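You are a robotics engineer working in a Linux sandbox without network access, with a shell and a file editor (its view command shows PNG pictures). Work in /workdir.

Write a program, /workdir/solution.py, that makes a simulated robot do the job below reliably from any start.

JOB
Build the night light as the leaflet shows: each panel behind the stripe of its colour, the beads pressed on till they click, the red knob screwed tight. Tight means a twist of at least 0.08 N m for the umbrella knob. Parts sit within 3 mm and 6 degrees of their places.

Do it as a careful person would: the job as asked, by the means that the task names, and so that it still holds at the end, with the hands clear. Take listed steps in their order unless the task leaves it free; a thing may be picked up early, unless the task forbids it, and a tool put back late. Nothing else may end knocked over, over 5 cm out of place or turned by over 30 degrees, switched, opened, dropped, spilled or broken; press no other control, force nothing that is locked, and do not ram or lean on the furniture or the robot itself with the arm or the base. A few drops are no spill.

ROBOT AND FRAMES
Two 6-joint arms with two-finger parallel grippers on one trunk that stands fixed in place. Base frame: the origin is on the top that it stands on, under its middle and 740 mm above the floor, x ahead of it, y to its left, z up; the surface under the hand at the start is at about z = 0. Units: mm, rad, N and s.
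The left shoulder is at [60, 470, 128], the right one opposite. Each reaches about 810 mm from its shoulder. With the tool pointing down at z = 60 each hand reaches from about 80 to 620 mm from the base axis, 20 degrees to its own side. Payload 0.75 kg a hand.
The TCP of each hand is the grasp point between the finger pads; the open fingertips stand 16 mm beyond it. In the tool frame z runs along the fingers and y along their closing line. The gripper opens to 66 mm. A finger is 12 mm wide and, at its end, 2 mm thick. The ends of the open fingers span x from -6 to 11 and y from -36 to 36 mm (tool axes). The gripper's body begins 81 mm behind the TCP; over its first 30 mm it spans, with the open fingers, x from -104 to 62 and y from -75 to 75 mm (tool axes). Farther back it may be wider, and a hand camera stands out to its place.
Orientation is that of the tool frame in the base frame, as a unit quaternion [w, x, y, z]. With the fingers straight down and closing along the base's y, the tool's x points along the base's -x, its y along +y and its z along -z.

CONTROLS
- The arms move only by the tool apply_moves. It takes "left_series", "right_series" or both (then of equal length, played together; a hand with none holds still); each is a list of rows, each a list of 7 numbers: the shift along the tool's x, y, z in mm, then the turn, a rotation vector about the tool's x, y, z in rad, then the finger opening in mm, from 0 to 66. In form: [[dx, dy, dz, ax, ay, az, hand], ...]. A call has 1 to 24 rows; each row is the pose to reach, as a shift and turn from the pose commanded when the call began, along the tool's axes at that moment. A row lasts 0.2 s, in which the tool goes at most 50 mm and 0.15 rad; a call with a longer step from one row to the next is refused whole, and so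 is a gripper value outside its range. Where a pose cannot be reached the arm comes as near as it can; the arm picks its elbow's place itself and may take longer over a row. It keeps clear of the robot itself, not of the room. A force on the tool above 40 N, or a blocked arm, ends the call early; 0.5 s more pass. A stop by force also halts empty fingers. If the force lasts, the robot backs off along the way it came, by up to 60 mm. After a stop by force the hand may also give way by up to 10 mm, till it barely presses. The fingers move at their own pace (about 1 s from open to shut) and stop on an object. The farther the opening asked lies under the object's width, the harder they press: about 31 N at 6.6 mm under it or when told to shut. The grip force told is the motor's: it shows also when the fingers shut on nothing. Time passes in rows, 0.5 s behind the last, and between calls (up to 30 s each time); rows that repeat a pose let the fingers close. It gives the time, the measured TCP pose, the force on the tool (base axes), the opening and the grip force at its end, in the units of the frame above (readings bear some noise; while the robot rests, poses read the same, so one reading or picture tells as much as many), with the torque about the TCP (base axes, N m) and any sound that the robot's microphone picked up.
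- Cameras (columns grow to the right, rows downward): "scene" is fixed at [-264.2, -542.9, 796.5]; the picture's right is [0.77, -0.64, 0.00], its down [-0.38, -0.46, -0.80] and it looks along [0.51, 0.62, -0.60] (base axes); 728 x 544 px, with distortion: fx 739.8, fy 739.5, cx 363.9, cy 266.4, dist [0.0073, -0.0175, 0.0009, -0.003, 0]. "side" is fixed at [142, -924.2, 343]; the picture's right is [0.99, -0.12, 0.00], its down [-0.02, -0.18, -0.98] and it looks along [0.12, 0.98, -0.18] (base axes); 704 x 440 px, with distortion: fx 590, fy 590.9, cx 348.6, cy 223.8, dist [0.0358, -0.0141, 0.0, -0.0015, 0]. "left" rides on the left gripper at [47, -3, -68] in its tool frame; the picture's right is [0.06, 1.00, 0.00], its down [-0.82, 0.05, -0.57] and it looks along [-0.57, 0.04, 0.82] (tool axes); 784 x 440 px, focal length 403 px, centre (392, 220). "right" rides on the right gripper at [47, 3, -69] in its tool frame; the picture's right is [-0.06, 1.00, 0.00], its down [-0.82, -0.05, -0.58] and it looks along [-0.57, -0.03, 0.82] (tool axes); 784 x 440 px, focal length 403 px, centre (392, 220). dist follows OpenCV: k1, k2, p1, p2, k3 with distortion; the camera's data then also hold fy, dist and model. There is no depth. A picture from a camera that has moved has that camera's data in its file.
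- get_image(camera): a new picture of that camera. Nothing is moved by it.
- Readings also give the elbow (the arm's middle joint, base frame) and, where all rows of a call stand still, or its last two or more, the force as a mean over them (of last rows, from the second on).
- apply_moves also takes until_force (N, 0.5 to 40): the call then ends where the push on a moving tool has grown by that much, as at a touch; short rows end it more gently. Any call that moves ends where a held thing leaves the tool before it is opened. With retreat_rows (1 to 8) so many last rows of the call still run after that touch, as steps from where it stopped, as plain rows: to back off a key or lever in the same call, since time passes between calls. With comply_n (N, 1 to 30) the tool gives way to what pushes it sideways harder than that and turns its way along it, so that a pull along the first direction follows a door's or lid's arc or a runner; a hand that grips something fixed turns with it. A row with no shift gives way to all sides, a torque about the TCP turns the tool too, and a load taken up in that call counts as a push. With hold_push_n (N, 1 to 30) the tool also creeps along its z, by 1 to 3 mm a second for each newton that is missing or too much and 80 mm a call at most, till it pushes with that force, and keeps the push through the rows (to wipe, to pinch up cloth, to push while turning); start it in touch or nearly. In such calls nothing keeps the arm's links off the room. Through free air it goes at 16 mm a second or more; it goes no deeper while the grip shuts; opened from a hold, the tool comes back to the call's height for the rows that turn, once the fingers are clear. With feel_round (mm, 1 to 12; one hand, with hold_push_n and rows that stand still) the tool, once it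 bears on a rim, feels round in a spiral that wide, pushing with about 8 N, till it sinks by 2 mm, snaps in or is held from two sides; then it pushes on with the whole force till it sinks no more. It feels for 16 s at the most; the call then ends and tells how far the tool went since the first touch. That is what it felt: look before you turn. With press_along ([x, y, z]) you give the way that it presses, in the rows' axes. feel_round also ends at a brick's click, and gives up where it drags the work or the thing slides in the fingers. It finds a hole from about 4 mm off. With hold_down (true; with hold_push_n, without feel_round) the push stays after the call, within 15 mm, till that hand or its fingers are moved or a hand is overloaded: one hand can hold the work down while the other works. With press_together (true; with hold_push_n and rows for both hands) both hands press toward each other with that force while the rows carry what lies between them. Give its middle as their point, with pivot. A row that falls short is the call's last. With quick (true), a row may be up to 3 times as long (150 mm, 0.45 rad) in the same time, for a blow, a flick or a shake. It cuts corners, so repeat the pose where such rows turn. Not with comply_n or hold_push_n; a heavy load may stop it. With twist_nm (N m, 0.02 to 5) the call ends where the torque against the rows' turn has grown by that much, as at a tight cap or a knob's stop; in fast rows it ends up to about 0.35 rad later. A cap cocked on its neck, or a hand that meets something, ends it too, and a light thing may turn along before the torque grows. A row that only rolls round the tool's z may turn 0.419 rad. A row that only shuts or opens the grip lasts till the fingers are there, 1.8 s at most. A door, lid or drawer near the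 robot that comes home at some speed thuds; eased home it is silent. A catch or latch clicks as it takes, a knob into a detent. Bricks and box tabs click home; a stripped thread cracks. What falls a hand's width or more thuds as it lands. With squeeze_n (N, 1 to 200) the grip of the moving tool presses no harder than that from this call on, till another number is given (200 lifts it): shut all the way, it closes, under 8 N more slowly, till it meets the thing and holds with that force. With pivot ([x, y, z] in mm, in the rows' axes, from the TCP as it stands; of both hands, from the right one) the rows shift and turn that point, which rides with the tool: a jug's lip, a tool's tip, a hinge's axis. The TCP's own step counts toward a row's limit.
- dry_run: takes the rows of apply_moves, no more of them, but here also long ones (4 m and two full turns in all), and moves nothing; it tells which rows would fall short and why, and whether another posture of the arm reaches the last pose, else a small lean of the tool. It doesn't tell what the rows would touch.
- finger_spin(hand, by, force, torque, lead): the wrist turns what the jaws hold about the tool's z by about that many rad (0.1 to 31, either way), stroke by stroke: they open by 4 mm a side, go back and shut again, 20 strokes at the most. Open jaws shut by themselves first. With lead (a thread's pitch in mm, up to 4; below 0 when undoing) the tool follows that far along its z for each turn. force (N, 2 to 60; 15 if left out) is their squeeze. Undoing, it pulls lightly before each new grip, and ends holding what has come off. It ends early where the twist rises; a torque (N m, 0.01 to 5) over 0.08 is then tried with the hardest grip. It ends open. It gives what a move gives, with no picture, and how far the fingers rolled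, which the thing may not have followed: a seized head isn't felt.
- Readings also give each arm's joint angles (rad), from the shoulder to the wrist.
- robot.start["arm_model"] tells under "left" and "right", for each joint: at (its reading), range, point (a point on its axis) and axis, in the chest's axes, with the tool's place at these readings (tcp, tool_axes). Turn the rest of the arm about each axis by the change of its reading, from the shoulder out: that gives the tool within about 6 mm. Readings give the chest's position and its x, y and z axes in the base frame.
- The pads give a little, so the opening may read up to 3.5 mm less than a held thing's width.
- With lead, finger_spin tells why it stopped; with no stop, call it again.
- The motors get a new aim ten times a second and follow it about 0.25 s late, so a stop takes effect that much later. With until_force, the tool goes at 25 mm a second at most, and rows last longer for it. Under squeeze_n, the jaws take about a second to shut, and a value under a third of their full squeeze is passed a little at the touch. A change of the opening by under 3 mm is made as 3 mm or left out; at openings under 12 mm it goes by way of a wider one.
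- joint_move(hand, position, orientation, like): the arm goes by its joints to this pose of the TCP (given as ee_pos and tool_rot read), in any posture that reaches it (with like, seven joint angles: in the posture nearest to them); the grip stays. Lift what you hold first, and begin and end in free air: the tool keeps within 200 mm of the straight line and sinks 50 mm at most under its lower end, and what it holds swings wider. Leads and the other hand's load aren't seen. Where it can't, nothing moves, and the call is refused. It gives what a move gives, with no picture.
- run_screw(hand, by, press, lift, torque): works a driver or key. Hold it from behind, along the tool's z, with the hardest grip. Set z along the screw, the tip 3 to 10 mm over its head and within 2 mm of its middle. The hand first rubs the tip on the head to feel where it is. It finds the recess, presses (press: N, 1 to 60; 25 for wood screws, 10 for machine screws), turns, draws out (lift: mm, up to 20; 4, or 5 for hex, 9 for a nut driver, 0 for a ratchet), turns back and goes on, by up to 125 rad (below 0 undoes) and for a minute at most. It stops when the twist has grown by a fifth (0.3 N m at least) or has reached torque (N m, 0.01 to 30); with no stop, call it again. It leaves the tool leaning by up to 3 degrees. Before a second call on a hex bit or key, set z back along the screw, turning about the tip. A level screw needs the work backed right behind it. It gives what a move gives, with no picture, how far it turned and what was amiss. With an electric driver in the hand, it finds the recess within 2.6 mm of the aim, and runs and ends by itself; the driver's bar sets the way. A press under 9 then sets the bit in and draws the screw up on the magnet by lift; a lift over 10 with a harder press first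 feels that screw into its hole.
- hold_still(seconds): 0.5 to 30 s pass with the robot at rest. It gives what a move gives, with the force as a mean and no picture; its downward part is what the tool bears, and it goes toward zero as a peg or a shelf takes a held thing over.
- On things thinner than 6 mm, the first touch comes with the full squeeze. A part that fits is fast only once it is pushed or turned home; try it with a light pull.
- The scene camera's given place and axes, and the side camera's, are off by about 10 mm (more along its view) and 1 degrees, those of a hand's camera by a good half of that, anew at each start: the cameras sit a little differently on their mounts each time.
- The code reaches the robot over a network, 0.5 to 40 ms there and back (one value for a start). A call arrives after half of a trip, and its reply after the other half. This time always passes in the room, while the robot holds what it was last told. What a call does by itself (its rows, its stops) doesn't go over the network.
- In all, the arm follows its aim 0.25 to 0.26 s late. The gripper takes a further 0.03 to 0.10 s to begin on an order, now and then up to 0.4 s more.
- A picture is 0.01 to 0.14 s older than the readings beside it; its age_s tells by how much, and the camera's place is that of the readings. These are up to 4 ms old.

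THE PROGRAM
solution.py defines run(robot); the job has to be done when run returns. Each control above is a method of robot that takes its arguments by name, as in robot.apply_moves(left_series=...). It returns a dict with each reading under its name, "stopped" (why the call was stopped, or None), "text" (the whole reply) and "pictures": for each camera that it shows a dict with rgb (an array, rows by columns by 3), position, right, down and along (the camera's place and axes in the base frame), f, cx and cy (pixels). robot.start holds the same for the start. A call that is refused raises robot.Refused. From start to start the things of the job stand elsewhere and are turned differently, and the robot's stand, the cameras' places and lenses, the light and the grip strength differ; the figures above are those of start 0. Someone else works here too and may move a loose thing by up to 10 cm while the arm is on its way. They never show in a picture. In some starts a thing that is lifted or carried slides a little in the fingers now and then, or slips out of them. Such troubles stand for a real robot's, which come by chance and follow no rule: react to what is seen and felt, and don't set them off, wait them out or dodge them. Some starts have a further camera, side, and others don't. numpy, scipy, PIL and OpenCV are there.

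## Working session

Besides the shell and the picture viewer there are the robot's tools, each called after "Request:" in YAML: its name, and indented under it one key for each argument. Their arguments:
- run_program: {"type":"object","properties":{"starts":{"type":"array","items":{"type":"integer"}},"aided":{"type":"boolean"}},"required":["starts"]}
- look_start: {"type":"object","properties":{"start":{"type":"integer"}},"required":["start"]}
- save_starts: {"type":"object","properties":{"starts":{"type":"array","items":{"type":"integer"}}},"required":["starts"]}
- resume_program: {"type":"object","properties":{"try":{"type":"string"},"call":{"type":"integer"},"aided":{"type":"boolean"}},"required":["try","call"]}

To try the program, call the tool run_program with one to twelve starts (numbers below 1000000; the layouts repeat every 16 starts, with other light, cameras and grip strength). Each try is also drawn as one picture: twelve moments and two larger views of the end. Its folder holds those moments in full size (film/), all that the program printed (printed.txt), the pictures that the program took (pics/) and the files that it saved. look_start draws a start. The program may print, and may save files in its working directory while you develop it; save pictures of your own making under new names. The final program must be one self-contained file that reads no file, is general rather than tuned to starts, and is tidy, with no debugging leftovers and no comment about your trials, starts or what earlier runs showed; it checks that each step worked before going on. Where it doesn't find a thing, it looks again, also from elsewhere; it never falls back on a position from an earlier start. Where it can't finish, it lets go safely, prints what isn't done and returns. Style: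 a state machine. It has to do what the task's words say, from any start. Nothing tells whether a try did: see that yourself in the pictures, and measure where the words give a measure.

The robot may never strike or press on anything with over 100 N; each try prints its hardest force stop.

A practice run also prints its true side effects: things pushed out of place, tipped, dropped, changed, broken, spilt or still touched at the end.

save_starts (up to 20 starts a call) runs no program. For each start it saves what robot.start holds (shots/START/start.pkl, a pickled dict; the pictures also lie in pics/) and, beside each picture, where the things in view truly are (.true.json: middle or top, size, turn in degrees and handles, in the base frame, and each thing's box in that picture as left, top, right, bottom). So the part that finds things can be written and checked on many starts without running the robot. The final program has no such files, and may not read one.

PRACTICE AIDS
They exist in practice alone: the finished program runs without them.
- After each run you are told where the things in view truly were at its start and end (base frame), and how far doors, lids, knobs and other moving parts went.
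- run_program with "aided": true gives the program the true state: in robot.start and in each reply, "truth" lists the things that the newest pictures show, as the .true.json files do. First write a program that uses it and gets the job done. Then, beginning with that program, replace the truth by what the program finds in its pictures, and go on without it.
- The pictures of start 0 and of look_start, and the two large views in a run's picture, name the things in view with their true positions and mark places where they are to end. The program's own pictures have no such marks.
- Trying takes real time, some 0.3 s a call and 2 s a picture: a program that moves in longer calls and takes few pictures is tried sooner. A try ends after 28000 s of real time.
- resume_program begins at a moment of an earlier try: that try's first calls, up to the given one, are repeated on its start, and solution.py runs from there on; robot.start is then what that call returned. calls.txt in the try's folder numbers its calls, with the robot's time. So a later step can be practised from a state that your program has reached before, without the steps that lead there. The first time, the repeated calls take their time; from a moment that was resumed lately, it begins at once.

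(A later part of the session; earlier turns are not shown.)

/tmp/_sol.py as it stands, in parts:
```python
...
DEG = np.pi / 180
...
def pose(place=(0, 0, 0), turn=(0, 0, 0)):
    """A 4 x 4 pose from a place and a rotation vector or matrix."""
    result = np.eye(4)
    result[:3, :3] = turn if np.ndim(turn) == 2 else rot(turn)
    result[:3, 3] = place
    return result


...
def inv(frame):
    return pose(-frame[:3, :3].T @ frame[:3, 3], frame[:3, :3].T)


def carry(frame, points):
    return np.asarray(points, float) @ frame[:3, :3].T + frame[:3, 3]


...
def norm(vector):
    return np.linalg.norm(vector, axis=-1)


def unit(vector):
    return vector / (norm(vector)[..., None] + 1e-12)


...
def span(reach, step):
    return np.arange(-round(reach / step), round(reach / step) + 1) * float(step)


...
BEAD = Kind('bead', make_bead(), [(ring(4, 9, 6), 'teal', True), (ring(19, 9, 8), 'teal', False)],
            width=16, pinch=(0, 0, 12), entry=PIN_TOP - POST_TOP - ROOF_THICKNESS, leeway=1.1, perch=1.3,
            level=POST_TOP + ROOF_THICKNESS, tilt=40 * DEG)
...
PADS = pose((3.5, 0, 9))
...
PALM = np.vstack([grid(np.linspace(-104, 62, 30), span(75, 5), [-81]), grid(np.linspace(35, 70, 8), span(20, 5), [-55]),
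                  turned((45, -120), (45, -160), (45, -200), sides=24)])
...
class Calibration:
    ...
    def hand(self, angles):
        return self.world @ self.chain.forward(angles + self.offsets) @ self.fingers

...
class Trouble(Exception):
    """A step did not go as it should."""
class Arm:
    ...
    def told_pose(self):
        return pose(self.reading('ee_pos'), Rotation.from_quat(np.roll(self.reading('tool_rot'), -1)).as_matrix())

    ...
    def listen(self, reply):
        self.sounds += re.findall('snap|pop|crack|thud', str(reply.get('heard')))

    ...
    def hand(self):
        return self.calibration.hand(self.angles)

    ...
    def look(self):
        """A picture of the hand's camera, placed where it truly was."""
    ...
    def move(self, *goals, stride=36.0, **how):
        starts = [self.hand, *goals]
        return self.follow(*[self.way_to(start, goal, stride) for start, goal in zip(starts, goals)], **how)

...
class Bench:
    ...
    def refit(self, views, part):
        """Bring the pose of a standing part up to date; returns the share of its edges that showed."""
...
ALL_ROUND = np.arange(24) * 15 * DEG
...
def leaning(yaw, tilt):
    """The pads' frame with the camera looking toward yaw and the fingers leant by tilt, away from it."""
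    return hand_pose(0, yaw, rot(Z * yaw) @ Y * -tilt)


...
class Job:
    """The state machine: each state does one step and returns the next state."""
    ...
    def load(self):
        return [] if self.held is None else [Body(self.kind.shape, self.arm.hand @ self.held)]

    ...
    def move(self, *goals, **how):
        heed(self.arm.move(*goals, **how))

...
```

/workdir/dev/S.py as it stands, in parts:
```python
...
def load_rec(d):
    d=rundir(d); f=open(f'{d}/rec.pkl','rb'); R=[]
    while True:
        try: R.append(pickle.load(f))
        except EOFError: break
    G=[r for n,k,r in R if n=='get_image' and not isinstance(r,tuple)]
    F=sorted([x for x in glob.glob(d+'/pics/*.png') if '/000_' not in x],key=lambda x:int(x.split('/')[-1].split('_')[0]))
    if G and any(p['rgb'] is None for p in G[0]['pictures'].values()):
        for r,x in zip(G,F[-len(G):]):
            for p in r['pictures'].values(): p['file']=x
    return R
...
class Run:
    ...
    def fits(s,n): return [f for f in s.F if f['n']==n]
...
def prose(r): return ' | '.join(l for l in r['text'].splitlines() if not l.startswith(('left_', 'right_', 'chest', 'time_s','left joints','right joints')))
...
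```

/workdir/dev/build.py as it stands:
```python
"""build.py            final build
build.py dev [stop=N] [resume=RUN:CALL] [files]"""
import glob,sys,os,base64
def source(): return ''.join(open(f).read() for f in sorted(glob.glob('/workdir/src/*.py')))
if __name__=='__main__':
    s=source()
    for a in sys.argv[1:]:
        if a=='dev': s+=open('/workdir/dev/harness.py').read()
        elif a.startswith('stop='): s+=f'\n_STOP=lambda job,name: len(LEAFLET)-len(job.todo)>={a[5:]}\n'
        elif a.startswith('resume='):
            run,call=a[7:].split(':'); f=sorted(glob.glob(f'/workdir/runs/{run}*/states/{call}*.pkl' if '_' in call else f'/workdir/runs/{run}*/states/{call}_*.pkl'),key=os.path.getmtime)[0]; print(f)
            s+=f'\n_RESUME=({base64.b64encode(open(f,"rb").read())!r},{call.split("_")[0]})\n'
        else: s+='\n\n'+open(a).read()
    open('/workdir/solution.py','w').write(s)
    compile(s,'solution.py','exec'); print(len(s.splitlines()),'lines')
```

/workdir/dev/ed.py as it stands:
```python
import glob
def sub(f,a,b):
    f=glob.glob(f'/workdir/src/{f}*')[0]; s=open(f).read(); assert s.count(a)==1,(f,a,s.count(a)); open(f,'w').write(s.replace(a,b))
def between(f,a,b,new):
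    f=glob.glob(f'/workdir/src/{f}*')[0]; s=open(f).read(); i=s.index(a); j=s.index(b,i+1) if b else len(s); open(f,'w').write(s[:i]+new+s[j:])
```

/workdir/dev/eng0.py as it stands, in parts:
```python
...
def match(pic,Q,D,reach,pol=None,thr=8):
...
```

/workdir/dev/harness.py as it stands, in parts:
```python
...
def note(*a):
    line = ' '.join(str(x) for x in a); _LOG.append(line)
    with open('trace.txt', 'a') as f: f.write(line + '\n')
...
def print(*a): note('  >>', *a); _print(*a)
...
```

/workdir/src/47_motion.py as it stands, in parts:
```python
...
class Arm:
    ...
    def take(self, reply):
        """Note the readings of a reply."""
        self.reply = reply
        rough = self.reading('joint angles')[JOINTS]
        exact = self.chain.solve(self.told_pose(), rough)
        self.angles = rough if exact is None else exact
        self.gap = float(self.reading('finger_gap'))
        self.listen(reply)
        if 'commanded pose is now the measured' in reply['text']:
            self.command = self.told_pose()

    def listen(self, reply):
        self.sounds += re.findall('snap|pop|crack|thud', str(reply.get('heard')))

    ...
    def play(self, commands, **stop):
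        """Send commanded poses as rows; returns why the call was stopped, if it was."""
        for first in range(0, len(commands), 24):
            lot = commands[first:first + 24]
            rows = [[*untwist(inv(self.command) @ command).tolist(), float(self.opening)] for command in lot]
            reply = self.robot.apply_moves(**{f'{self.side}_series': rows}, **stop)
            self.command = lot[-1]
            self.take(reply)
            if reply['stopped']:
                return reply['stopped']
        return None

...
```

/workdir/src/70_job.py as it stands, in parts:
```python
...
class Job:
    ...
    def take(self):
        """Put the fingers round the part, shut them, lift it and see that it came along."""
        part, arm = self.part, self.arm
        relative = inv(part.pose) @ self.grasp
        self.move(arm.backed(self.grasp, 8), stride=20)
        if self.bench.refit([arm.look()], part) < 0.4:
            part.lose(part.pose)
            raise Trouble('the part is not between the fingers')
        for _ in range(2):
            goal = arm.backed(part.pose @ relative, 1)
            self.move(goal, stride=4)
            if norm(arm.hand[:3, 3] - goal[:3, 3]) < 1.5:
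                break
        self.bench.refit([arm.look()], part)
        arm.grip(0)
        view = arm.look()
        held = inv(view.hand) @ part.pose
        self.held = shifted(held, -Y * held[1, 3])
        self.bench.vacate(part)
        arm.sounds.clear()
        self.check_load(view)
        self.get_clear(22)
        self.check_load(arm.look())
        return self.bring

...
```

```bash
cd /workdir/dev && cat slides.py | head -50; cat ../src/37_finder.py | sed -n 1,81p; ls ../runs | sed 's/_.*//' | uniq -c | tail -22 | tr '\n' ' '; du -sh ../runs; df -h /workdir | tail -1
```

```text
# changes of the held pose over a run, from the saved states
from S import *
for d in sorted(x for a in sys.argv[1:] for x in glob.glob(f'/workdir/runs/{a}*')):
    run=d.split('/')[-1]; F=pickle.load(open(d+'/fits.pkl','rb')); T=open(d+'/trace.txt').read().splitlines()
    states=[(int(l.split()[1]),l.split()[4]) for l in T if l.startswith('==')]
    H={}
    for f in F:
        if np.allclose(f['hand'],np.eye(4)): H.setdefault(f['n'],f)
    H=list(H.values()); out=[]
    for a,b in zip(H,H[1:]):
        s=[x for n,x in states if n<a['n']][-1]
        if a['name']!=b['name'] or any(x=='take' and a['n']<=n<b['n'] for n,x in states): continue
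        c=untwist(inv(PADS)@b['start']@inv(a['start'])@PADS)
        if norm(c[:3])>1.3 or abs(c[4])>2.5*DEG: out.append(f"{a['n']} {s} {a['name'].split()[-1]} {c[2]:.1f}mm {c[4]/DEG:.0f}°")
    print(run,'; '.join(out))


def vote(views, signs, places, yaw=0.0):
    """For each place, how well the pictures that show it agree with a kind's colours."""
    votes, voters = np.zeros(len(places)), np.full(len(places), 0.3)
    for view, first in itertools.product(views, range(0, len(places), 20000)):
        lot = slice(first, first + 20000)
        worth, shown = 1.0, True
        for points, colour, wanted in signs:
            pixels = view.project(places[lot, None] + points @ rot(Z * yaw).T)
            clear = view.sample(view.colours['clear'], pixels).mean(1)
            share = view.sample(view.colours[colour], pixels).mean(1) / (clear + 1)
            worth = worth * (share if wanted else 1 - share)
            shown = shown & (clear > 128) if wanted else shown
        votes[lot] += worth * shown
        voters[lot] += shown
    return votes / voters


def candidates(views, kind, places):
    """Rough poses at which the pictures show a kind's colours, the likeliest first."""
    places = np.c_[places, np.full(len(places), kind.rest)]
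    points, colour, _ = kind.signs[0]
    places = places[vote(views, [(ring(4, points[:, 2].mean(), 3), colour, True)], places) > 0.08]
    if not len(places):
        return
    yaws = np.arange(0, kind.period - 0.01, 10 * DEG) if kind.radius > 30 else [0.0]
    worth = np.array([vote(views, kind.signs, places, yaw) for yaw in yaws])
    while worth.max() > 0.22:
        turn, place = np.unravel_index(worth.argmax(), worth.shape)
        yield upright(places[place], yaws[turn]), worth.max()
        worth[:, norm(places - places[place]) < max(kind.radius, 15)] = 0


def nearest_views(views, shape, frame, count):
    """The pictures that show a thing best."""
    points = carry(frame, shape.corners[::len(shape.corners) // 20 + 1])
    worth = [view.sees(points).mean() ** 2 / norm(view.camera[:3, 3] - frame[:3, 3]) for view in views]
    return [views[k] for k in np.argsort(worth)[::-1][:count] if worth[k] > 0]


def locate(views, kind, guess, reach, others=(), known=False, rise=0.0):
    """Fit a standing part within reach mm of the guess, and rise mm of its height; its turn may be known or not."""
    views = nearest_views(views, kind.shape, guess, 6)
    if not views:
        return Fit(guess, 0.0, 0, np.zeros((6, 6)))
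    pixel = min(norm(view.camera[:3, 3] - guess[:3, 3]) / view.focal for view in views)
    large = kind.radius > 30
    count = int(kind.period / min(10 * pixel / kind.radius, 15 * DEG) + 0.99)
    turns = [0.0] if known or large or not count else np.arange(count) * kind.period / count
    twists = twist_grid(x=(reach, 1.2), y=(reach, 1.2), z=(rise, 1.2), rz=((0.06 if known else 0.18) * large, 0.03))
    spread = np.r_[3, 3, 1, 0.006, 0.006, 0.15 * bool(kind.period)]
    near, wide = (5, 3, 2, 1.5, 1.5), (10, 6, 3, 2, 1.5, 1.5)
    starts = [(search(views, kind.shape, guess @ pose(turn=Z * turn), twists, max(1.0, 0.8 / pixel), others), near)
              for turn in turns]
    starts += [(guess, near), (guess, wide)] if known else []
    fits = [fit(views, kind.shape, start, spread, others, reaches) for start, reaches in starts]
    return max(fits, key=lambda found: found.share)


def locate_over(view, kind, seat, others):
    """Fit a part that should be in its seat, but may be stuck above it."""
    turn = 0.02 * bool(kind.period)
    seated = fit([view], kind.shape, seat, [1, 1, 0.8, 0.005, 0.005, turn], others, (8, 4, 2.5, 1.5))
    start = search([view], kind.shape, shifted(seat, Z * 7), twist_grid(x=(3, 1), y=(3, 1), z=(9, 1)), 1.5, others)
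    free = fit([view], kind.shape, start, [2, 2, 2, 0.03, 0.03, 2 * turn], others, (5, 3, 2, 1.5))
    return free if free.share > seated.share + 0.1 else seated


def locate_held(view, shape, held, others):
    """Fit a part between the pads, all in the hand's frame: as it was, or swayed, or slid along its axis and turned."""
    axes = pose(PADS[:3, 3], rot(Y * np.arctan2(-held[0, 2], -held[2, 2])))
    options = [(fit([view], shape, held, [0.05, 0.3, 0.05, 0.008, 0.001, 0.008], others, (2.5, 1.5), PADS), 0),
               (fit([view], shape, held, [0.05, 1, 0.15, 0.03, 0.002, 0.03], others, (12, 8, 4, 2.5, 1.5), PADS), 0.04)]
    for slide, turn in ((0, 0), (4, 0.06), (8, 0.16), (14, 0.4)):
        if max(found.share for found, _ in options) < 0.9:
            start = search([view], shape, held, twist_grid(z=(slide, 0.4), ry=(turn, 0.01)), 1.5, others, axes, 0.12)
            found = fit([view], shape, start, [0.3, 1, 0.5, 0.03, 0.02, 0.03], others, (6, 4, 2.5, 1.5), axes)
            change = untwist(inv(axes) @ found.pose @ inv(held) @ axes)
            options.append((found, 0.08 + 0.008 * norm(change[:3]) + 0.4 * abs(change[4])))
    return max(options, key=lambda option: option[0].share - option[1])[0]
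      6 023      12 024      12 025       1 026       1 027      12 028       1 029       1 030      12 031       1 032      12 033      12 034       1 035       1 036       1 037      12 038      12 039       1 040       1 041      12 042      12 043       2 044 26G	../runs
/dev/vda        252G   28G   54G  34% /
```

```bash
cd /workdir/dev && export OMP_NUM_THREADS=1 && python3 slides.py 025 028 031 033 034 042 044 | tr ';' '\n' | grep -E "roof|light|knob|bead" | sed 's/^[0-9]*_start[0-9]* //' | awk '{print $3,$2,$4,$5}' | sort | tr '\n' ';'; echo; cat > t70.py <<'E'
from S import *
import re
# final take errors, and the distance of the gripper's body from the arm's own axis
out=[];errs=[]
for d in sorted(x for a in ('025','028','031','033','034','042','044') for x in glob.glob(f'/workdir/runs/{a}*')):
    T=open(d+'/trace.txt').read().splitlines()
    F=pickle.load(open(d+'/fits.pkl','rb'))
    last=None
    for l in T:
        if l.startswith('=='):
            if last: errs.append(last); last=None
            kind=' '.join(l.split()[5:])
        m=re.match(r'\s+move#(\d+) take x\d+ to \[(.*?)\] err \[(.*?)\]',l)
        if m: last=(norm(np.array(m[3].split(),float)[:3]),d[-12:],m[1],kind)
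    for f in F:
        if not np.allclose(f['hand'],np.eye(4)):
            P=carry(f['hand'],PALM[:-72]); P=P[P[:,2]<200]
            if len(P):
                r=norm(P[:,:2]-(60,470)); out.append((r.min().round(),P[r.argmin(),2].round(),d[-12:],f['n']))
errs.sort(reverse=True); print(len(errs),errs[:12])
print(sorted(set(out))[:25])
tool=np.eye(4); z=unit(np.array([0.03,-0.51,-0.86])); x=unit(np.array([0.07,-0.86,0.51])); tool[:3,:3]=np.c_[x,np.cross(z,x),z]; tool[:3,3]=(200.1,281.9,44.5)
P=carry(tool,PALM[:-72]); r=norm(P[:,:2]-(60,470)); print(r.min(),P[r.argmin()])
E
python3 t70.py
```

```text
bead bring -0.2mm 4°;bead bring 1.4mm -1°;bead bring 1.5mm -0°;bead insert -0.0mm 3°;bead insert -0.3mm -19°;bead insert -0.3mm 7°;bead insert -0.4mm -11°;bead insert 0.3mm -9°;bead line_up 1.3mm -20°;bead recover -0.1mm -5°;bead take 1.5mm -4°;bead take 3.6mm 0°;knob insert -0.2mm 3°;knob insert -0.4mm -4°;knob insert -0.6mm -8°;knob take -2.1mm -0°;light bring 2.9mm 1°;light bring 4.9mm 1°;light take 1.5mm 0°;roof bring 2.8mm -0°;roof bring 3.8mm -0°;roof bring 5.3mm -0°;roof bring 5.3mm -0°;roof bring 5.9mm 0°;roof bring 6.0mm -0°;roof bring 6.5mm 0°;roof insert -0.1mm -5°;roof insert -0.3mm -3°;roof insert -0.4mm -4°;roof insert -0.7mm -6°;roof insert 0.6mm -6°;roof insert 2.9mm -7°;roof line_up -0.6mm -7°;roof recover 1.2mm -1°;roof take -0.7mm -0°;roof take 0.5mm -0°;
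1109 [(np.float64(2.997432234429996), '034_start114', '342', 'roof 0'), (np.float64(2.9535741060620095), '/031_start93', '468', 'bead 3'), (np.float64(2.8894636180440134), '042_start142', '339', 'roof 0'), (np.float64(2.849982456086353), '/028_start80', '39', 'light 0'), (np.float64(2.8317662332897466), '/031_start96', '518', 'knob 0'), (np.float64(2.6517541364161197), '034_start120', '489', 'knob 0'), (np.float64(2.4018950851359016), '033_start100', '352', 'roof 0'), (np.float64(2.3834848436690343), '/025_start63', '39', 'light 0'), (np.float64(2.279956139929012), '033_start100', '501', 'bead 3'), (np.float64(2.268788222818516), '/028_start78', '428', 'bead 2'), (np.float64(2.1744194627532196), '/025_start64', '312', 'roof 0'), (np.float64(2.164901845350038), '/028_start73', '324', 'roof 0')]
[(np.float64(72.0), np.float64(111.0), '034_start115', 412), (np.float64(80.0), np.float64(76.0), '/025_start71', 401), (np.float64(80.0), np.float64(84.0), '/025_start71', 398), (np.float64(80.0), np.float64(125.0), '034_start115', 410), (np.float64(81.0), np.float64(77.0), '/031_start87', 378), (np.float64(82.0), np.float64(85.0), '/031_start87', 376), (np.float64(83.0), np.float64(84.0), '034_start119', 396), (np.float64(83.0), np.float64(124.0), '/025_start71', 396), (np.float64(84.0), np.float64(76.0), '034_start119', 398), (np.float64(84.0), np.float64(83.0), '033_start103', 421), (np.float64(85.0), np.float64(77.0), '033_start103', 423), (np.float64(85.0), np.float64(77.0), '042_start135', 386), (np.float64(85.0), np.float64(84.0), '042_start135', 384), (np.float64(85.0), np.float64(123.0), '/031_start87', 374), (np.float64(86.0), np.float64(123.0), '034_start119', 394), (np.float64(87.0), np.float64(123.0), '042_start135', 382), (np.float64(90.0), np.float64(102.0), '/028_start78',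 394), (np.float64(90.0), np.float64(164.0), '/025_start61', 227), (np.float64(90.0), np.float64(170.0), '034_start109', 222), (np.float64(90.0), np.float64(195.0), '/025_start61', 223), (np.float64(90.0), np.float64(195.0), '/033_start98', 226), (np.float64(91.0), np.float64(102.0), '034_start110', 415), (np.float64(91.0), np.float64(103.0), '042_start142', 402), (np.float64(91.0), np.float64(108.0), '/028_start78', 392), (np.float64(91.0), np.float64(110.0), '034_start110', 413)]
84.20341939914047 [115.62 406.78  61.96]
```

```bash
cd /workdir && cat > solution.py <<'E'
def run(robot):
    s = robot.start
    print(s.get('text', '')[:600])
    rows = [[0, 0, 4 * (k + 1), 0, 0, 0, 35] for k in range(7)]
    print(robot.dry_run(left_series=rows)['text'][:1500])
    r = robot.apply_moves(left_series=rows)
    print(r['text'][:1500])
E
```

```text
(no output)
```

Request:
resume_program:
  try: "runs/043_start153"
  call: 472

```text
start 153: the program ran to its end; ended at 520 s after 2 calls; force stops 0; side effects: none; picture: runs/045_start153/film.png
truly, at the start (base frame, mm): battery light middle [232.0, 54.0, 21.0], turned -83.0 degrees; corner post middle [222.0, 315.0, 64.0], turned -90.0 degrees; corner post middle [274.0, 315.0, 64.0], turned -90.0 degrees; corner post middle [326.0, 315.0, 64.0], turned -90.0 degrees; corner post middle [378.0, 315.0, 64.0], turned -90.0 degrees; side panel middle [321.0, 410.0, 48.0], turned -90.0 degrees; side panel middle [237.0, 410.0, 48.0], turned -90.0 degrees; side panel middle [363.0, 410.0, 48.0], turned -90.0 degrees; side panel middle [279.0, 410.0, 48.0], turned -90.0 degrees; roof plate middle [376.0, -70.0, 15.0], turned 37.0 degrees; cap bead middle [110.0, 193.0, 9.0], turned 155.0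 degrees; cap bead middle [167.0, 225.0, 9.0], turned -86.0 degrees; cap bead middle [198.0, 262.0, 9.0], turned -104.0 degrees; cap bead middle [185.0, 110.0, 9.0], turned -64.0 degrees; umbrella knob middle [141.0, 42.0, 18.0], turned -126.0 degrees; paint case middle [310.0, -445.0, 26.0], turned -90.0 degrees
truly, at the end (base frame, mm): battery light middle [300.0, 185.0, 26.0], turned -67.0 degrees; corner post middle [341.0, 228.0, 66.0], turned -88.0 degrees; corner post middle [257.0, 228.0, 66.0], turned -90.0 degrees; corner post middle [257.0, 144.0, 66.0], turned -89.0 degrees; corner post middle [341.0, 144.0, 66.0], turned -91.0 degrees; side panel middle [342.0, 186.0, 63.0], turned -90.0 degrees; side panel middle [299.0, 228.0, 63.0], turned 0.0 degrees; side panel middle [299.0, 144.0, 63.0], turned 0.0 degrees; side panel middle [258.0, 186.0, 63.0], turned -90.0 degrees; roof plate middle [299.0, 185.0, 123.0], turned 90.0 degrees; cap bead middle [341.0, 228.0, 123.0], turned -175.0 degrees; cap bead middle [257.0, 228.0, 123.0], turned -11.0 degrees; cap bead middle [198.0, 262.0, 9.0], turned -104.0 degrees; cap bead middle [257.0, 144.0, 123.0], turned -19.0 degrees; umbrella knob middle [141.0, 42.0, 18.0], turned -126.0 degrees; night light base middle [299.0, 186.0, 9.0], turned -90.0 degrees
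time_s: 519.0
left_ee_pos: [199.8, 283.0, 44.1]
left_tool_rot: [0.182, 0.709, -0.654, 0.192]
left_contact_force: [1.4, 1.3, 2.2]
left_moment: [0.03, 0.11, -0.13]
left_finger_gap: 35.0
left_gripper_force: 0.0
left_joint angles: [0.571, -0.37, 0.0, 2.733, 0.817, 0.599, 1.574]
left_elbow: [15.0, 499.0, 429.1]
left hand out of reach, approached as far as the arm can: row 2 (row 2: the arm would meet the robot's body; short by 13.0 mm and 0.0 rad)
right_ee_pos: [395.7, -470.9, 203.0]
right_tool_rot: [-0.009, -0.002, 1.0, -0.002]
right_contact_force: [-0.3, -1.2, 0.4]
right_moment: [0.0, -0.01, 0.02
left hand would fall short: row 1, 2, 3, 4, 5, 6, 7 (row 1: the arm would meet the robot's body; short by 4.0 mm and 0.0 rad; another posture of the arm reaches the last pose)
time_s: 519.7
left_ee_pos: [199.7, 282.9, 43.7]
left_tool_rot: [0.182, 0.71, -0.653, 0.192]
left_contact_force: [0.3, 0.7, 3.3]
left_moment: [0.03, 0.06, -0.11]
left_finger_gap: 35.0
left_gripper_force: 0.0
left_joint angles: [0.571, -0.368, 0.0, 2.735, 0.819, 0.597, 1.574]
left_elbow: [16.0, 497.9, 428.9]
left hand out of reach, approached as far as the arm can: row 1 (row 1: the arm would meet the robot's body; short by 5.0 mm and 0.0 rad)
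right_ee_pos: [395.7, -470.9, 203.0]
right_tool_rot: [-0.009, -0.002, 1.0, -0.002]
right_contact_force: [0.3, -0.1, -0.6]
right_moment: [0.0, 0.0, 0.01]
right_finger_gap: 66.0
right_gripper_force: 0.1
right_joint angles: [0.0, -0.061, 0.0, 1.728, -0.003, 1.496, -0.003]
right_elbow: [101.1, -470.0, 431.2]
left joints allow a turn about the tool's z of: [4.538, 0.0]
chest position: [-0.1, 0.2, 128.0]
chest axes: [[1.0, 0.0, 0.0], [0.0, 1.0, 0.0], [0.0, 0.0, 1.0]]
```

```bash
cd /workdir && python3 dev/build.py >/dev/null; cd dev && export OMP_NUM_THREADS=1 && cat > t71.py <<'E'
from S import *
import re,collections
C=collections.Counter()
for d in sorted(x for a in ('023','024','025','028','031','033','034','042','044') for x in glob.glob(f'/workdir/runs/{a}*')):
    try: R=load_rec(d.split('/')[-1])
    except Exception as e: print(d,e); continue
    T=open(d+'/trace.txt').read().splitlines()
    states=[(int(l.split()[1]),' '.join(l.split()[4:])) for l in T if l.startswith('==')]
    for n,(name,k,r) in enumerate(R):
        if isinstance(r,tuple): print(d[-12:],n,name,[x for m,x in states if m<n][-1:],'REFUSED',r[1][:140]); continue
        if n and name!='get_image':
            for l in prose(r).split(' | '):
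                if 'out of reach' in l: print(d[-12:],n,name,[x for m,x in states if m<n][-1:],l[50:200])
                else: C[re.sub(r'[-\d.]+','#',l)[:110]]+=1
for k,v in C.most_common(25): print(v,k)
E
python3 t71.py | cut -c1-260 | tail -70
```

```text
/024_start55 464 apply_moves ['approach bead 3'] rm can: row 1 (row 1: the arm would meet the robot's body; short by 7.0 mm and 0.035 rad)
31524 
355 heard: snap
287 fingers rolled: #
287 strokes: #
149 stops so far: #, the hardest at # N
72 stopped: the twist at the wrist rose to the torque asked for
33 stopped: the grip shut on nothing
28 stopped in row # (left hand): the torque grew by the amount asked; the commanded pose is now the measured one
7 stopped in row # (left hand): the force on the tool passed its limit at # N (the readings are from after the s
2 heard: thud
1 stopped in row # (left hand): the held thing left the tool; the commanded pose is now the measured one
```

```bash
cd /workdir/dev && cat > e7.py <<'E'
from ed import *
sub('47',"""        self.listen(reply)
        if 'commanded pose is now the measured' in reply['text']:
            self.command = self.told_pose()
""","""        self.listen(reply)
        fell_short = 'out of reach' in reply['text']
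        self.stopped = reply.get('stopped') or ('the arm cannot get there' if fell_short else None)
        if fell_short or 'commanded pose is now the measured' in reply['text']:
            self.command = self.told_pose()
""")
sub('47',"""            if reply['stopped']:
                return reply['stopped']
""","""            if self.stopped:
                return self.stopped
""")
sub('70',"""            self.move(goal, stride=4)
            if norm(arm.hand[:3, 3] - goal[:3, 3]) < 1.5:
                break
        self.bench.refit([arm.look()], part)
""","""            self.move(goal, stride=4)
            miss = norm(arm.hand[:3, 3] - goal[:3, 3])
            if miss < 1.5:
                break
        if miss > 5:
            raise Trouble('the fingers do not get round the part')
        self.bench.refit([arm.look()], part)
""")
E
python3 e7.py; cat k6.py; cat harness.py; ls ../runs/044_start153/states | grep -E "^44"
```

```text
Job._defaults = {'stroke': STROKE}
_adv = Job.advance
def _probe(self):
    arm = self.arm
    self.stroke = -STROKE; self.regrip()
    def roll(steps, size, tag):
        out = []
        for _ in range(steps):
            arm.play([arm.command @ pose(turn=Z * size)])
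            out.append(float(arm.reading('moment')[2]))
        print(tag, out)
    roll(3, -0.02, 'free undo'); roll(2, 0.03, 'free do')
    arm.grip(0); arm.grip(0)
    roll(10, -0.02, 'held undo')
    arm.grip(OPEN); self.get_clear(35)
    return None
Job.advance = _probe
Job.advance.__name__ = 'advance'


# ======================= development harness =======================
import pickle as _pk, os as _os, time as _tm, zlib as _zl, base64 as _b64, sys as _sys, traceback as _tb
np.set_printoptions(precision=2, suppress=True, linewidth=200)
_RESUME = None
_STOP = None
_LOG = []
def note(*a):
    line = ' '.join(str(x) for x in a); _LOG.append(line)
    with open('trace.txt', 'a') as f: f.write(line + '\n')
_print = print
def print(*a): note('  >>', *a); _print(*a)
class Rec:
    def __init__(s, robot):
        s._r = robot; s.start = robot.start; s.Refused = robot.Refused; s.n = 0
        s.f = open('rec.pkl', 'wb'); s._put(('start', {}, robot.start))
    def _put(s, item):
        _pk.dump(item, s.f); s.f.flush()
    def __getattr__(s, name):
        fn = getattr(s._r, name)
        def call(**kw):
            s.n += 1
            try: r = fn(**kw)
            except s.Refused as e:
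                s._put((name, kw, ('refused', str(e)))); note('REFUSED', s.n, e); raise
            if name == 'get_image': s._put((name, kw, {**r, 'pictures': {c: {**p, 'rgb': None} for c, p in r['pictures'].items()}}))
            else:
                s._put((name, kw, r)); p = prose(r)
                if r['stopped'] or p or name not in ('apply_moves', 'joint_move') or len(kw) > 1 and name == 'apply_moves': note('  !!', s.n, name, r['stopped'], p)
            return r
        return call
def prose(r): return ' | '.join(l for l in r['text'].splitlines() if not l.startswith(('left_', 'right_', 'chest', 'time_s', 'left joints', 'right joints')))
def six(t): return (np.r_[t[:3], t[3:] / DEG]).round(2)
def _name(shape):
    for k in (POST, *PANELS, LIGHT, ROOF, BEAD, KNOB):
        if k.shape is shape: return k.name
    return 'plate' if shape is PLATE else 'other'
_SHARED = [PLATE, JIG, TRUNK, ARM_FOOT] + [x for k in (POST, *PANELS, LIGHT, ROOF, BEAD, KNOB) for x in (k, k.shape, k.rack) if x is not None]
_CLASSES = {c.__name__: c for c in (Job, Arm, Bench, Part, Chain, Calibration, Friction, Body, Fit)}
def _dump(job, state, robot):
    import io
    class P(_pk.Pickler):
        def persistent_id(s, o):
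            if o is robot: return ('robot',)
            if isinstance(o, View): return ('none',)
            if isinstance(o, type) and o.__name__ in _CLASSES: return ('class', o.__name__)
            if isinstance(o, dict) and 'text' in o and 'stopped' in o and 'pictures' in o: return ('reply', {k: v for k, v in o.items() if k != 'pictures'})
            for i, x in enumerate(_SHARED):
                if o is x: return ('shared', i)
        def reducer_override(s, o):
            if type(o) in (Body, Fit): return type(o), tuple(o)
            return NotImplemented
    b = io.BytesIO(); P(b, 2).dump((job, state)); return b.getvalue()
def _load(data, robot):
    import io
    class U(_pk.Unpickler):
        def persistent_load(s, p): return {'robot': lambda: robot, 'none': lambda: None, 'class': lambda: _CLASSES[p[1]], 'reply': lambda: p[1], 'shared': lambda: _SHARED[p[1]]}[p[0]]()
    return U(io.BytesIO(data)).load()
_FITS = []
def _instrument(robot, job):
    global fit
    plain = fit; look = Arm.look; follow = Arm.follow
    def fit(views, shape, start, spread, others=(), *a, **k):
        f = plain(views, shape, start, spread, others, *a, **k)
        if getattr(views[-1], 'n', None) and job.bench and _sys._getframe(2).f_code.co_name != 'discover':
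            v = views[-1]; about = v.hand @ PADS if _sys._getframe(1).f_code.co_name in ('locate_held', 'sway') else start
            note(f'    fit#{v.n} {_sys._getframe(1).f_code.co_name} {_name(shape)} v{len(views)} s{f.share:.2f} n{f.count}', six(untwist(inv(about) @ f.pose @ inv(start) @ about)))
            _FITS.append(dict(n=v.n, name=_name(shape), start=start, pose=f.pose, camera=v.camera, hand=v.hand, gap=job.arm.gap, others=[(_SHARED.index(b.shape), b.pose) for b in others if any(b.shape is x for x in _SHARED)]))
        return f
    def look2(s):
        v = look(s); v.n = robot.n; return v
    def follow2(s, *paths, **k):
        r = follow(s, *paths, **k)
        if job.bench:
            goal = paths[-1][-1]; e = np.r_[s.hand[:3, 3] - goal[:3, 3], untwist(s.hand @ inv(goal))[3:]]
            f = _sys._getframe(1)
            while f.f_code.co_name == 'move': f = f.f_back
            who = f.f_code.co_name
            note(f'  move#{robot.n} {who}{k.get("push") or ""} x{sum(map(len, paths))} to', goal[:3, 3].round(1), 'err', six(e), 'F', s.reading('contact_force'), 'gap', s.gap, *(('off', job.off_seat()) if job.held is not None and who not in ('take', 'get_clear') else ()))
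        return r
    Arm.look = look2; Arm.follow = follow2
def run(robot):
    robot = Rec(robot); t0 = _tm.time()
    if _RESUME:
        job, name, robot.n = *_load(_b64.b64decode(_RESUME[0]), robot), _RESUME[1]; state = getattr(job, name); job.__dict__.setdefault('shunned', []); job.__dict__.setdefault('steps', 0)
        for k, v in Job.__dict__.get('_defaults', {}).items(): job.__dict__.setdefault(k, v)
    else: job = Job(robot); state = job.start
    _instrument(robot, job); _os.makedirs('states', exist_ok=True)
    try:
        while state:
            note(f'== {robot.n} t={job.arm.reply["time_s"]:.0f} real={_tm.time()-t0:.0f} {state.__name__}', *((job.kind.name, job.todo[0][1]) if job.todo else ()))
            open(f'states/{robot.n}_{state.__name__}.pkl', 'wb').write(_dump(job, state.__name__, robot))
            if _STOP and _STOP(job, state.__name__): break
            was = state.__name__
            state = job.step(state) if hasattr(job, 'step') else state()
            if was == 'start' and job.bench:
                note('plate', job.bench.plate[:3, 3], yaw_of(job.bench.plate) / DEG, [(p.kind.name, None if p.pose is None else p.pose[:2, 3].round().tolist()) for p in job.bench.parts])
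    except Exception:
        note(_tb.format_exc()); print(_tb.format_exc()[-600:])
    _pk.dump(_FITS, open('fits.pkl', 'wb'))
    print('left', len(job.todo), 'calls', robot.n, 'sim', job.arm.reply['time_s'], 'real', round(_tm.time() - t0))
444_advance.pkl
444_approach.pkl
444_choose.pkl
447_take.pkl
```

```bash
cd /workdir && cat > dev/k7.py <<'E'
_appr = Job.approach
_once = []
def approach(self):
    if not _once:
        _once.append(1)
        opts = [self.part.pose @ pose(BEAD.pinch) @ leaning(yaw, tilt) @ inv(PADS) for yaw in ALL_ROUND for tilt in span(BEAD.tilt, 10 * DEG)]
        self.grasp = max(opts, key=lambda h: h[:3, 0] @ [0.07, -0.86, 0.51] + h[:3, 2] @ [0.03, -0.51, -0.86])
        note('forced', self.grasp[:3, 0], self.grasp[:3, 2])
    return _appr(self)
Job.approach = approach
_STOP = lambda job, name: name == 'advance'
E
python3 dev/build.py dev resume=044_start153:444_approach dev/k7.py || (cat dev/build.py)
```

```text
/workdir/runs/044_start153/states/444_approach.pkl
2107 lines
```

Request:
resume_program:
  try: "runs/044_start153"
  call: 444

```text
start 153: the program ran to its end; ended at 585 s after 56 calls; force stops 0; side effects: none; picture: runs/046_start153/film.png
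truly, at the start (base frame, mm): battery light middle [232.0, 54.0, 21.0], turned -83.0 degrees; corner post middle [222.0, 315.0, 64.0], turned -90.0 degrees; corner post middle [274.0, 315.0, 64.0], turned -90.0 degrees; corner post middle [326.0, 315.0, 64.0], turned -90.0 degrees; corner post middle [378.0, 315.0, 64.0], turned -90.0 degrees; side panel middle [321.0, 410.0, 48.0], turned -90.0 degrees; side panel middle [237.0, 410.0, 48.0], turned -90.0 degrees; side panel middle [363.0, 410.0, 48.0], turned -90.0 degrees; side panel middle [279.0, 410.0, 48.0], turned -90.0 degrees; roof plate middle [376.0, -70.0, 15.0], turned 37.0 degrees; cap bead middle [110.0, 193.0, 9.0], turned 155.0 degrees; cap bead middle [167.0, 225.0, 9.0], turned -86.0 degrees; cap bead middle [198.0, 262.0, 9.0], turned -104.0 degrees; cap bead middle [185.0, 110.0, 9.0], turned -64.0 degrees; umbrella knob middle [141.0, 42.0, 18.0], turned -126.0 degrees; paint case middle [310.0, -445.0, 26.0], turned -90.0 degrees
truly, at the end (base frame, mm): battery light middle [301.0, 185.0, 26.0], turned -68.0 degrees; corner post middle [343.0, 226.0, 66.0], turned -90.0 degrees; corner post middle [259.0, 227.0, 66.0], turned -90.0 degrees; corner post middle [258.0, 143.0, 66.0], turned -90.0 degrees; corner post middle [342.0, 142.0, 66.0], turned -90.0 degrees; side panel middle [343.0, 184.0, 63.0], turned 89.0 degrees; side panel middle [301.0, 227.0, 63.0], turned 0.0 degrees; side panel middle [300.0, 142.0, 63.0], turned 0.0 degrees; side panel middle [258.0, 185.0, 63.0], turned -90.0 degrees; roof plate middle [301.0, 184.0, 123.0], turned 90.0 degrees; cap bead middle [343.0, 226.0, 123.0], turned -175.0 degrees; cap bead middle [259.0, 227.0, 123.0], turned -11.0 degrees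; cap bead middle [342.0, 142.0, 123.0], turned -73.0 degrees; cap bead middle [258.0, 143.0, 123.0], turned -20.0 degrees; umbrella knob middle [141.0, 42.0, 18.0], turned -126.0 degrees; night light base middle [300.0, 185.0, 9.0], turned -90.0 degrees
bead, take: the move was stopped (the arm cannot get there)
left 2 calls 500 sim 585.2 real 74
```

```bash
cd /workdir && grep -v "fit#" runs/046_start153/trace.txt | head -32 | cut -c1-190
```

```text
== 444 t=511 real=0 approach bead 3
forced [ 0.   -0.87  0.5 ] [-0.   -0.5  -0.87]
  move#446 travel x48 to [192.2 291.1  54.6] err [ 0.52  1.07  0.31  0.13  0.04 -0.04] F [ 3.2 -0.9  0.8] gap 35.0
== 448 t=524 real=7 take bead 3
  !! 449 apply_moves None left hand out of reach, approached as far as the arm can: row 2 (row 2: the arm would meet the robot's body; short by 12.0 mm and 0.0 rad)
  move#449 take x3 to [192.3 274.3  24.2] err [ 1.23  8.7  13.94 -0.06  0.04  0.07] F [1.5 2.1 2.6] gap 35.0
  >> bead, take: the move was stopped (the arm cannot get there)
== 449 t=525 real=8 recover bead 3
  move#450 get_clear x3 to [193.5 295.5  59.8] err [-0.77 -1.27  0.59  0.38 -0.39 -0.06] F [ 0.5 -0.8 -3.6] gap 35.0
== 450 t=526 real=9 choose bead 3
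== 450 t=526 real=9 seek bead 3
  move#453 travel x53 to [293.6 259.5 172. ] err [-0.84  0.6   1.22  0.09 -0.05  0.28] F [-3.8  3.3 -2.2] gap 66.0
== 455 t=540 real=18 choose bead 3
== 455 t=540 real=19 approach bead 3
  move#456 travel x21 to [191.9 293.   53.5] err [ 1.53  0.44 -0.51  0.16 -0.28 -0.15] F [ 0.6 -0.5  2.3] gap 35.0
== 458 t=547 real=23 take bead 3
  move#459 take x3 to [192.3 269.9  26.1] err [ 0.41  1.19 -0.2   0.15  0.15  0.03] F [0.8 0.5 2. ] gap 35.0
  move#461 take x2 to [192.3 265.4  21.1] err [ 0.34  1.06 -0.5   0.05  0.06  0.09] F [1.3 0.9 2.7] gap 35.0
  move#465 get_clear x2 to [193.2 266.4  42. ] err [ 0.89  0.04 -0.29 -0.04  0.07  0.15] F [-0.3 -0.4 -3.4] gap 15.0
== 466 t=552 real=29 bring bead 3
  move#467 travel x17 to [334.  148.  159.7] err [ 0.46 -0.56  0.18  0.1  -0.01 -0.05] F [-2.9  3.6  0.5] gap 15.0 off [ 0.46 -0.52 25.18]
== 469 t=559 real=37 line_up bead 3
  move#470 line_up x1 to [334.5 148.5 153.7] err [-0.29  0.04 -1.21  0.11 -0.05  0.04] F [ 0.3 -0.5  3.1] gap 15.0 off [-0.27  0.08 17.78]
  move#471 line_up x2 to [334.5 148.5 148.2] err [-0.47  1.11 -0.74 -0.17  0.11  0.01] F [0.8 0.6 1.4] gap 15.0 off [-0.51  1.05 12.77]
== 472 t=562 real=40 insert bead 3
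  move#473 lower_to x2 to [334.6 148.6 141.7] err [-0.48 -0.4   2.91 -0.44 -0.33  0.21] F [-0.5  1.6  6.5] gap 15.0 off [-0.34 -0.55  9.95]
  move#475 insert x2 to [334.9 147.7 154.3] err [-1.62  0.31 -1.58 -0.11  0.36 -0.13] F [ 0.1 -0.7 -3.5] gap 15.0 off [-1.06  0.71 17.41]
== 475 t=564 real=44 line_up bead 3
  move#476 line_up x1 to [334.  147.5 154.3] err [-0.91 -0.11 -1.28 -0.07  0.18 -0.34] F [ 4.4 -4.1  0. ] gap 15.0 off [-1.   -0.16 17.72]
  move#477 line_up x2 to [334.  147.5 148.8] err [-0.75 -0.4  -0.96 -0.1   0.12 -0.07] F [-0.2  1.4  2.4] gap 15.0 off [-0.8  -0.44 12.54]
  move#479 line_up x1 to [334.3 147.9 153.7] err [-0.89  1.04 -1.05  0.35  0.01  0.12] F [ 0.2 -0.6 -4.5] gap 15.0 off [-0.88  1.18 17.92]
  move#480 line_up x2 to [334.3 147.9 148.2] err [-0.93  0.89 -0.78  0.4   0.05 -0.19] F [0.2 0.1 3.2] gap 15.0 off [-0.96  1.03 12.69]
```

```bash
cd /workdir && rm -rf keep/src_047 && cp -r src keep/src_047 && python3 dev/build.py && cp solution.py keep/solution_047.py && awk 'length>120' solution.py | wc -l && grep -c harness solution.py; python3 -c "import ast;ast.parse(open('solution.py').read())"
```

```text
1990 lines
0
0
```

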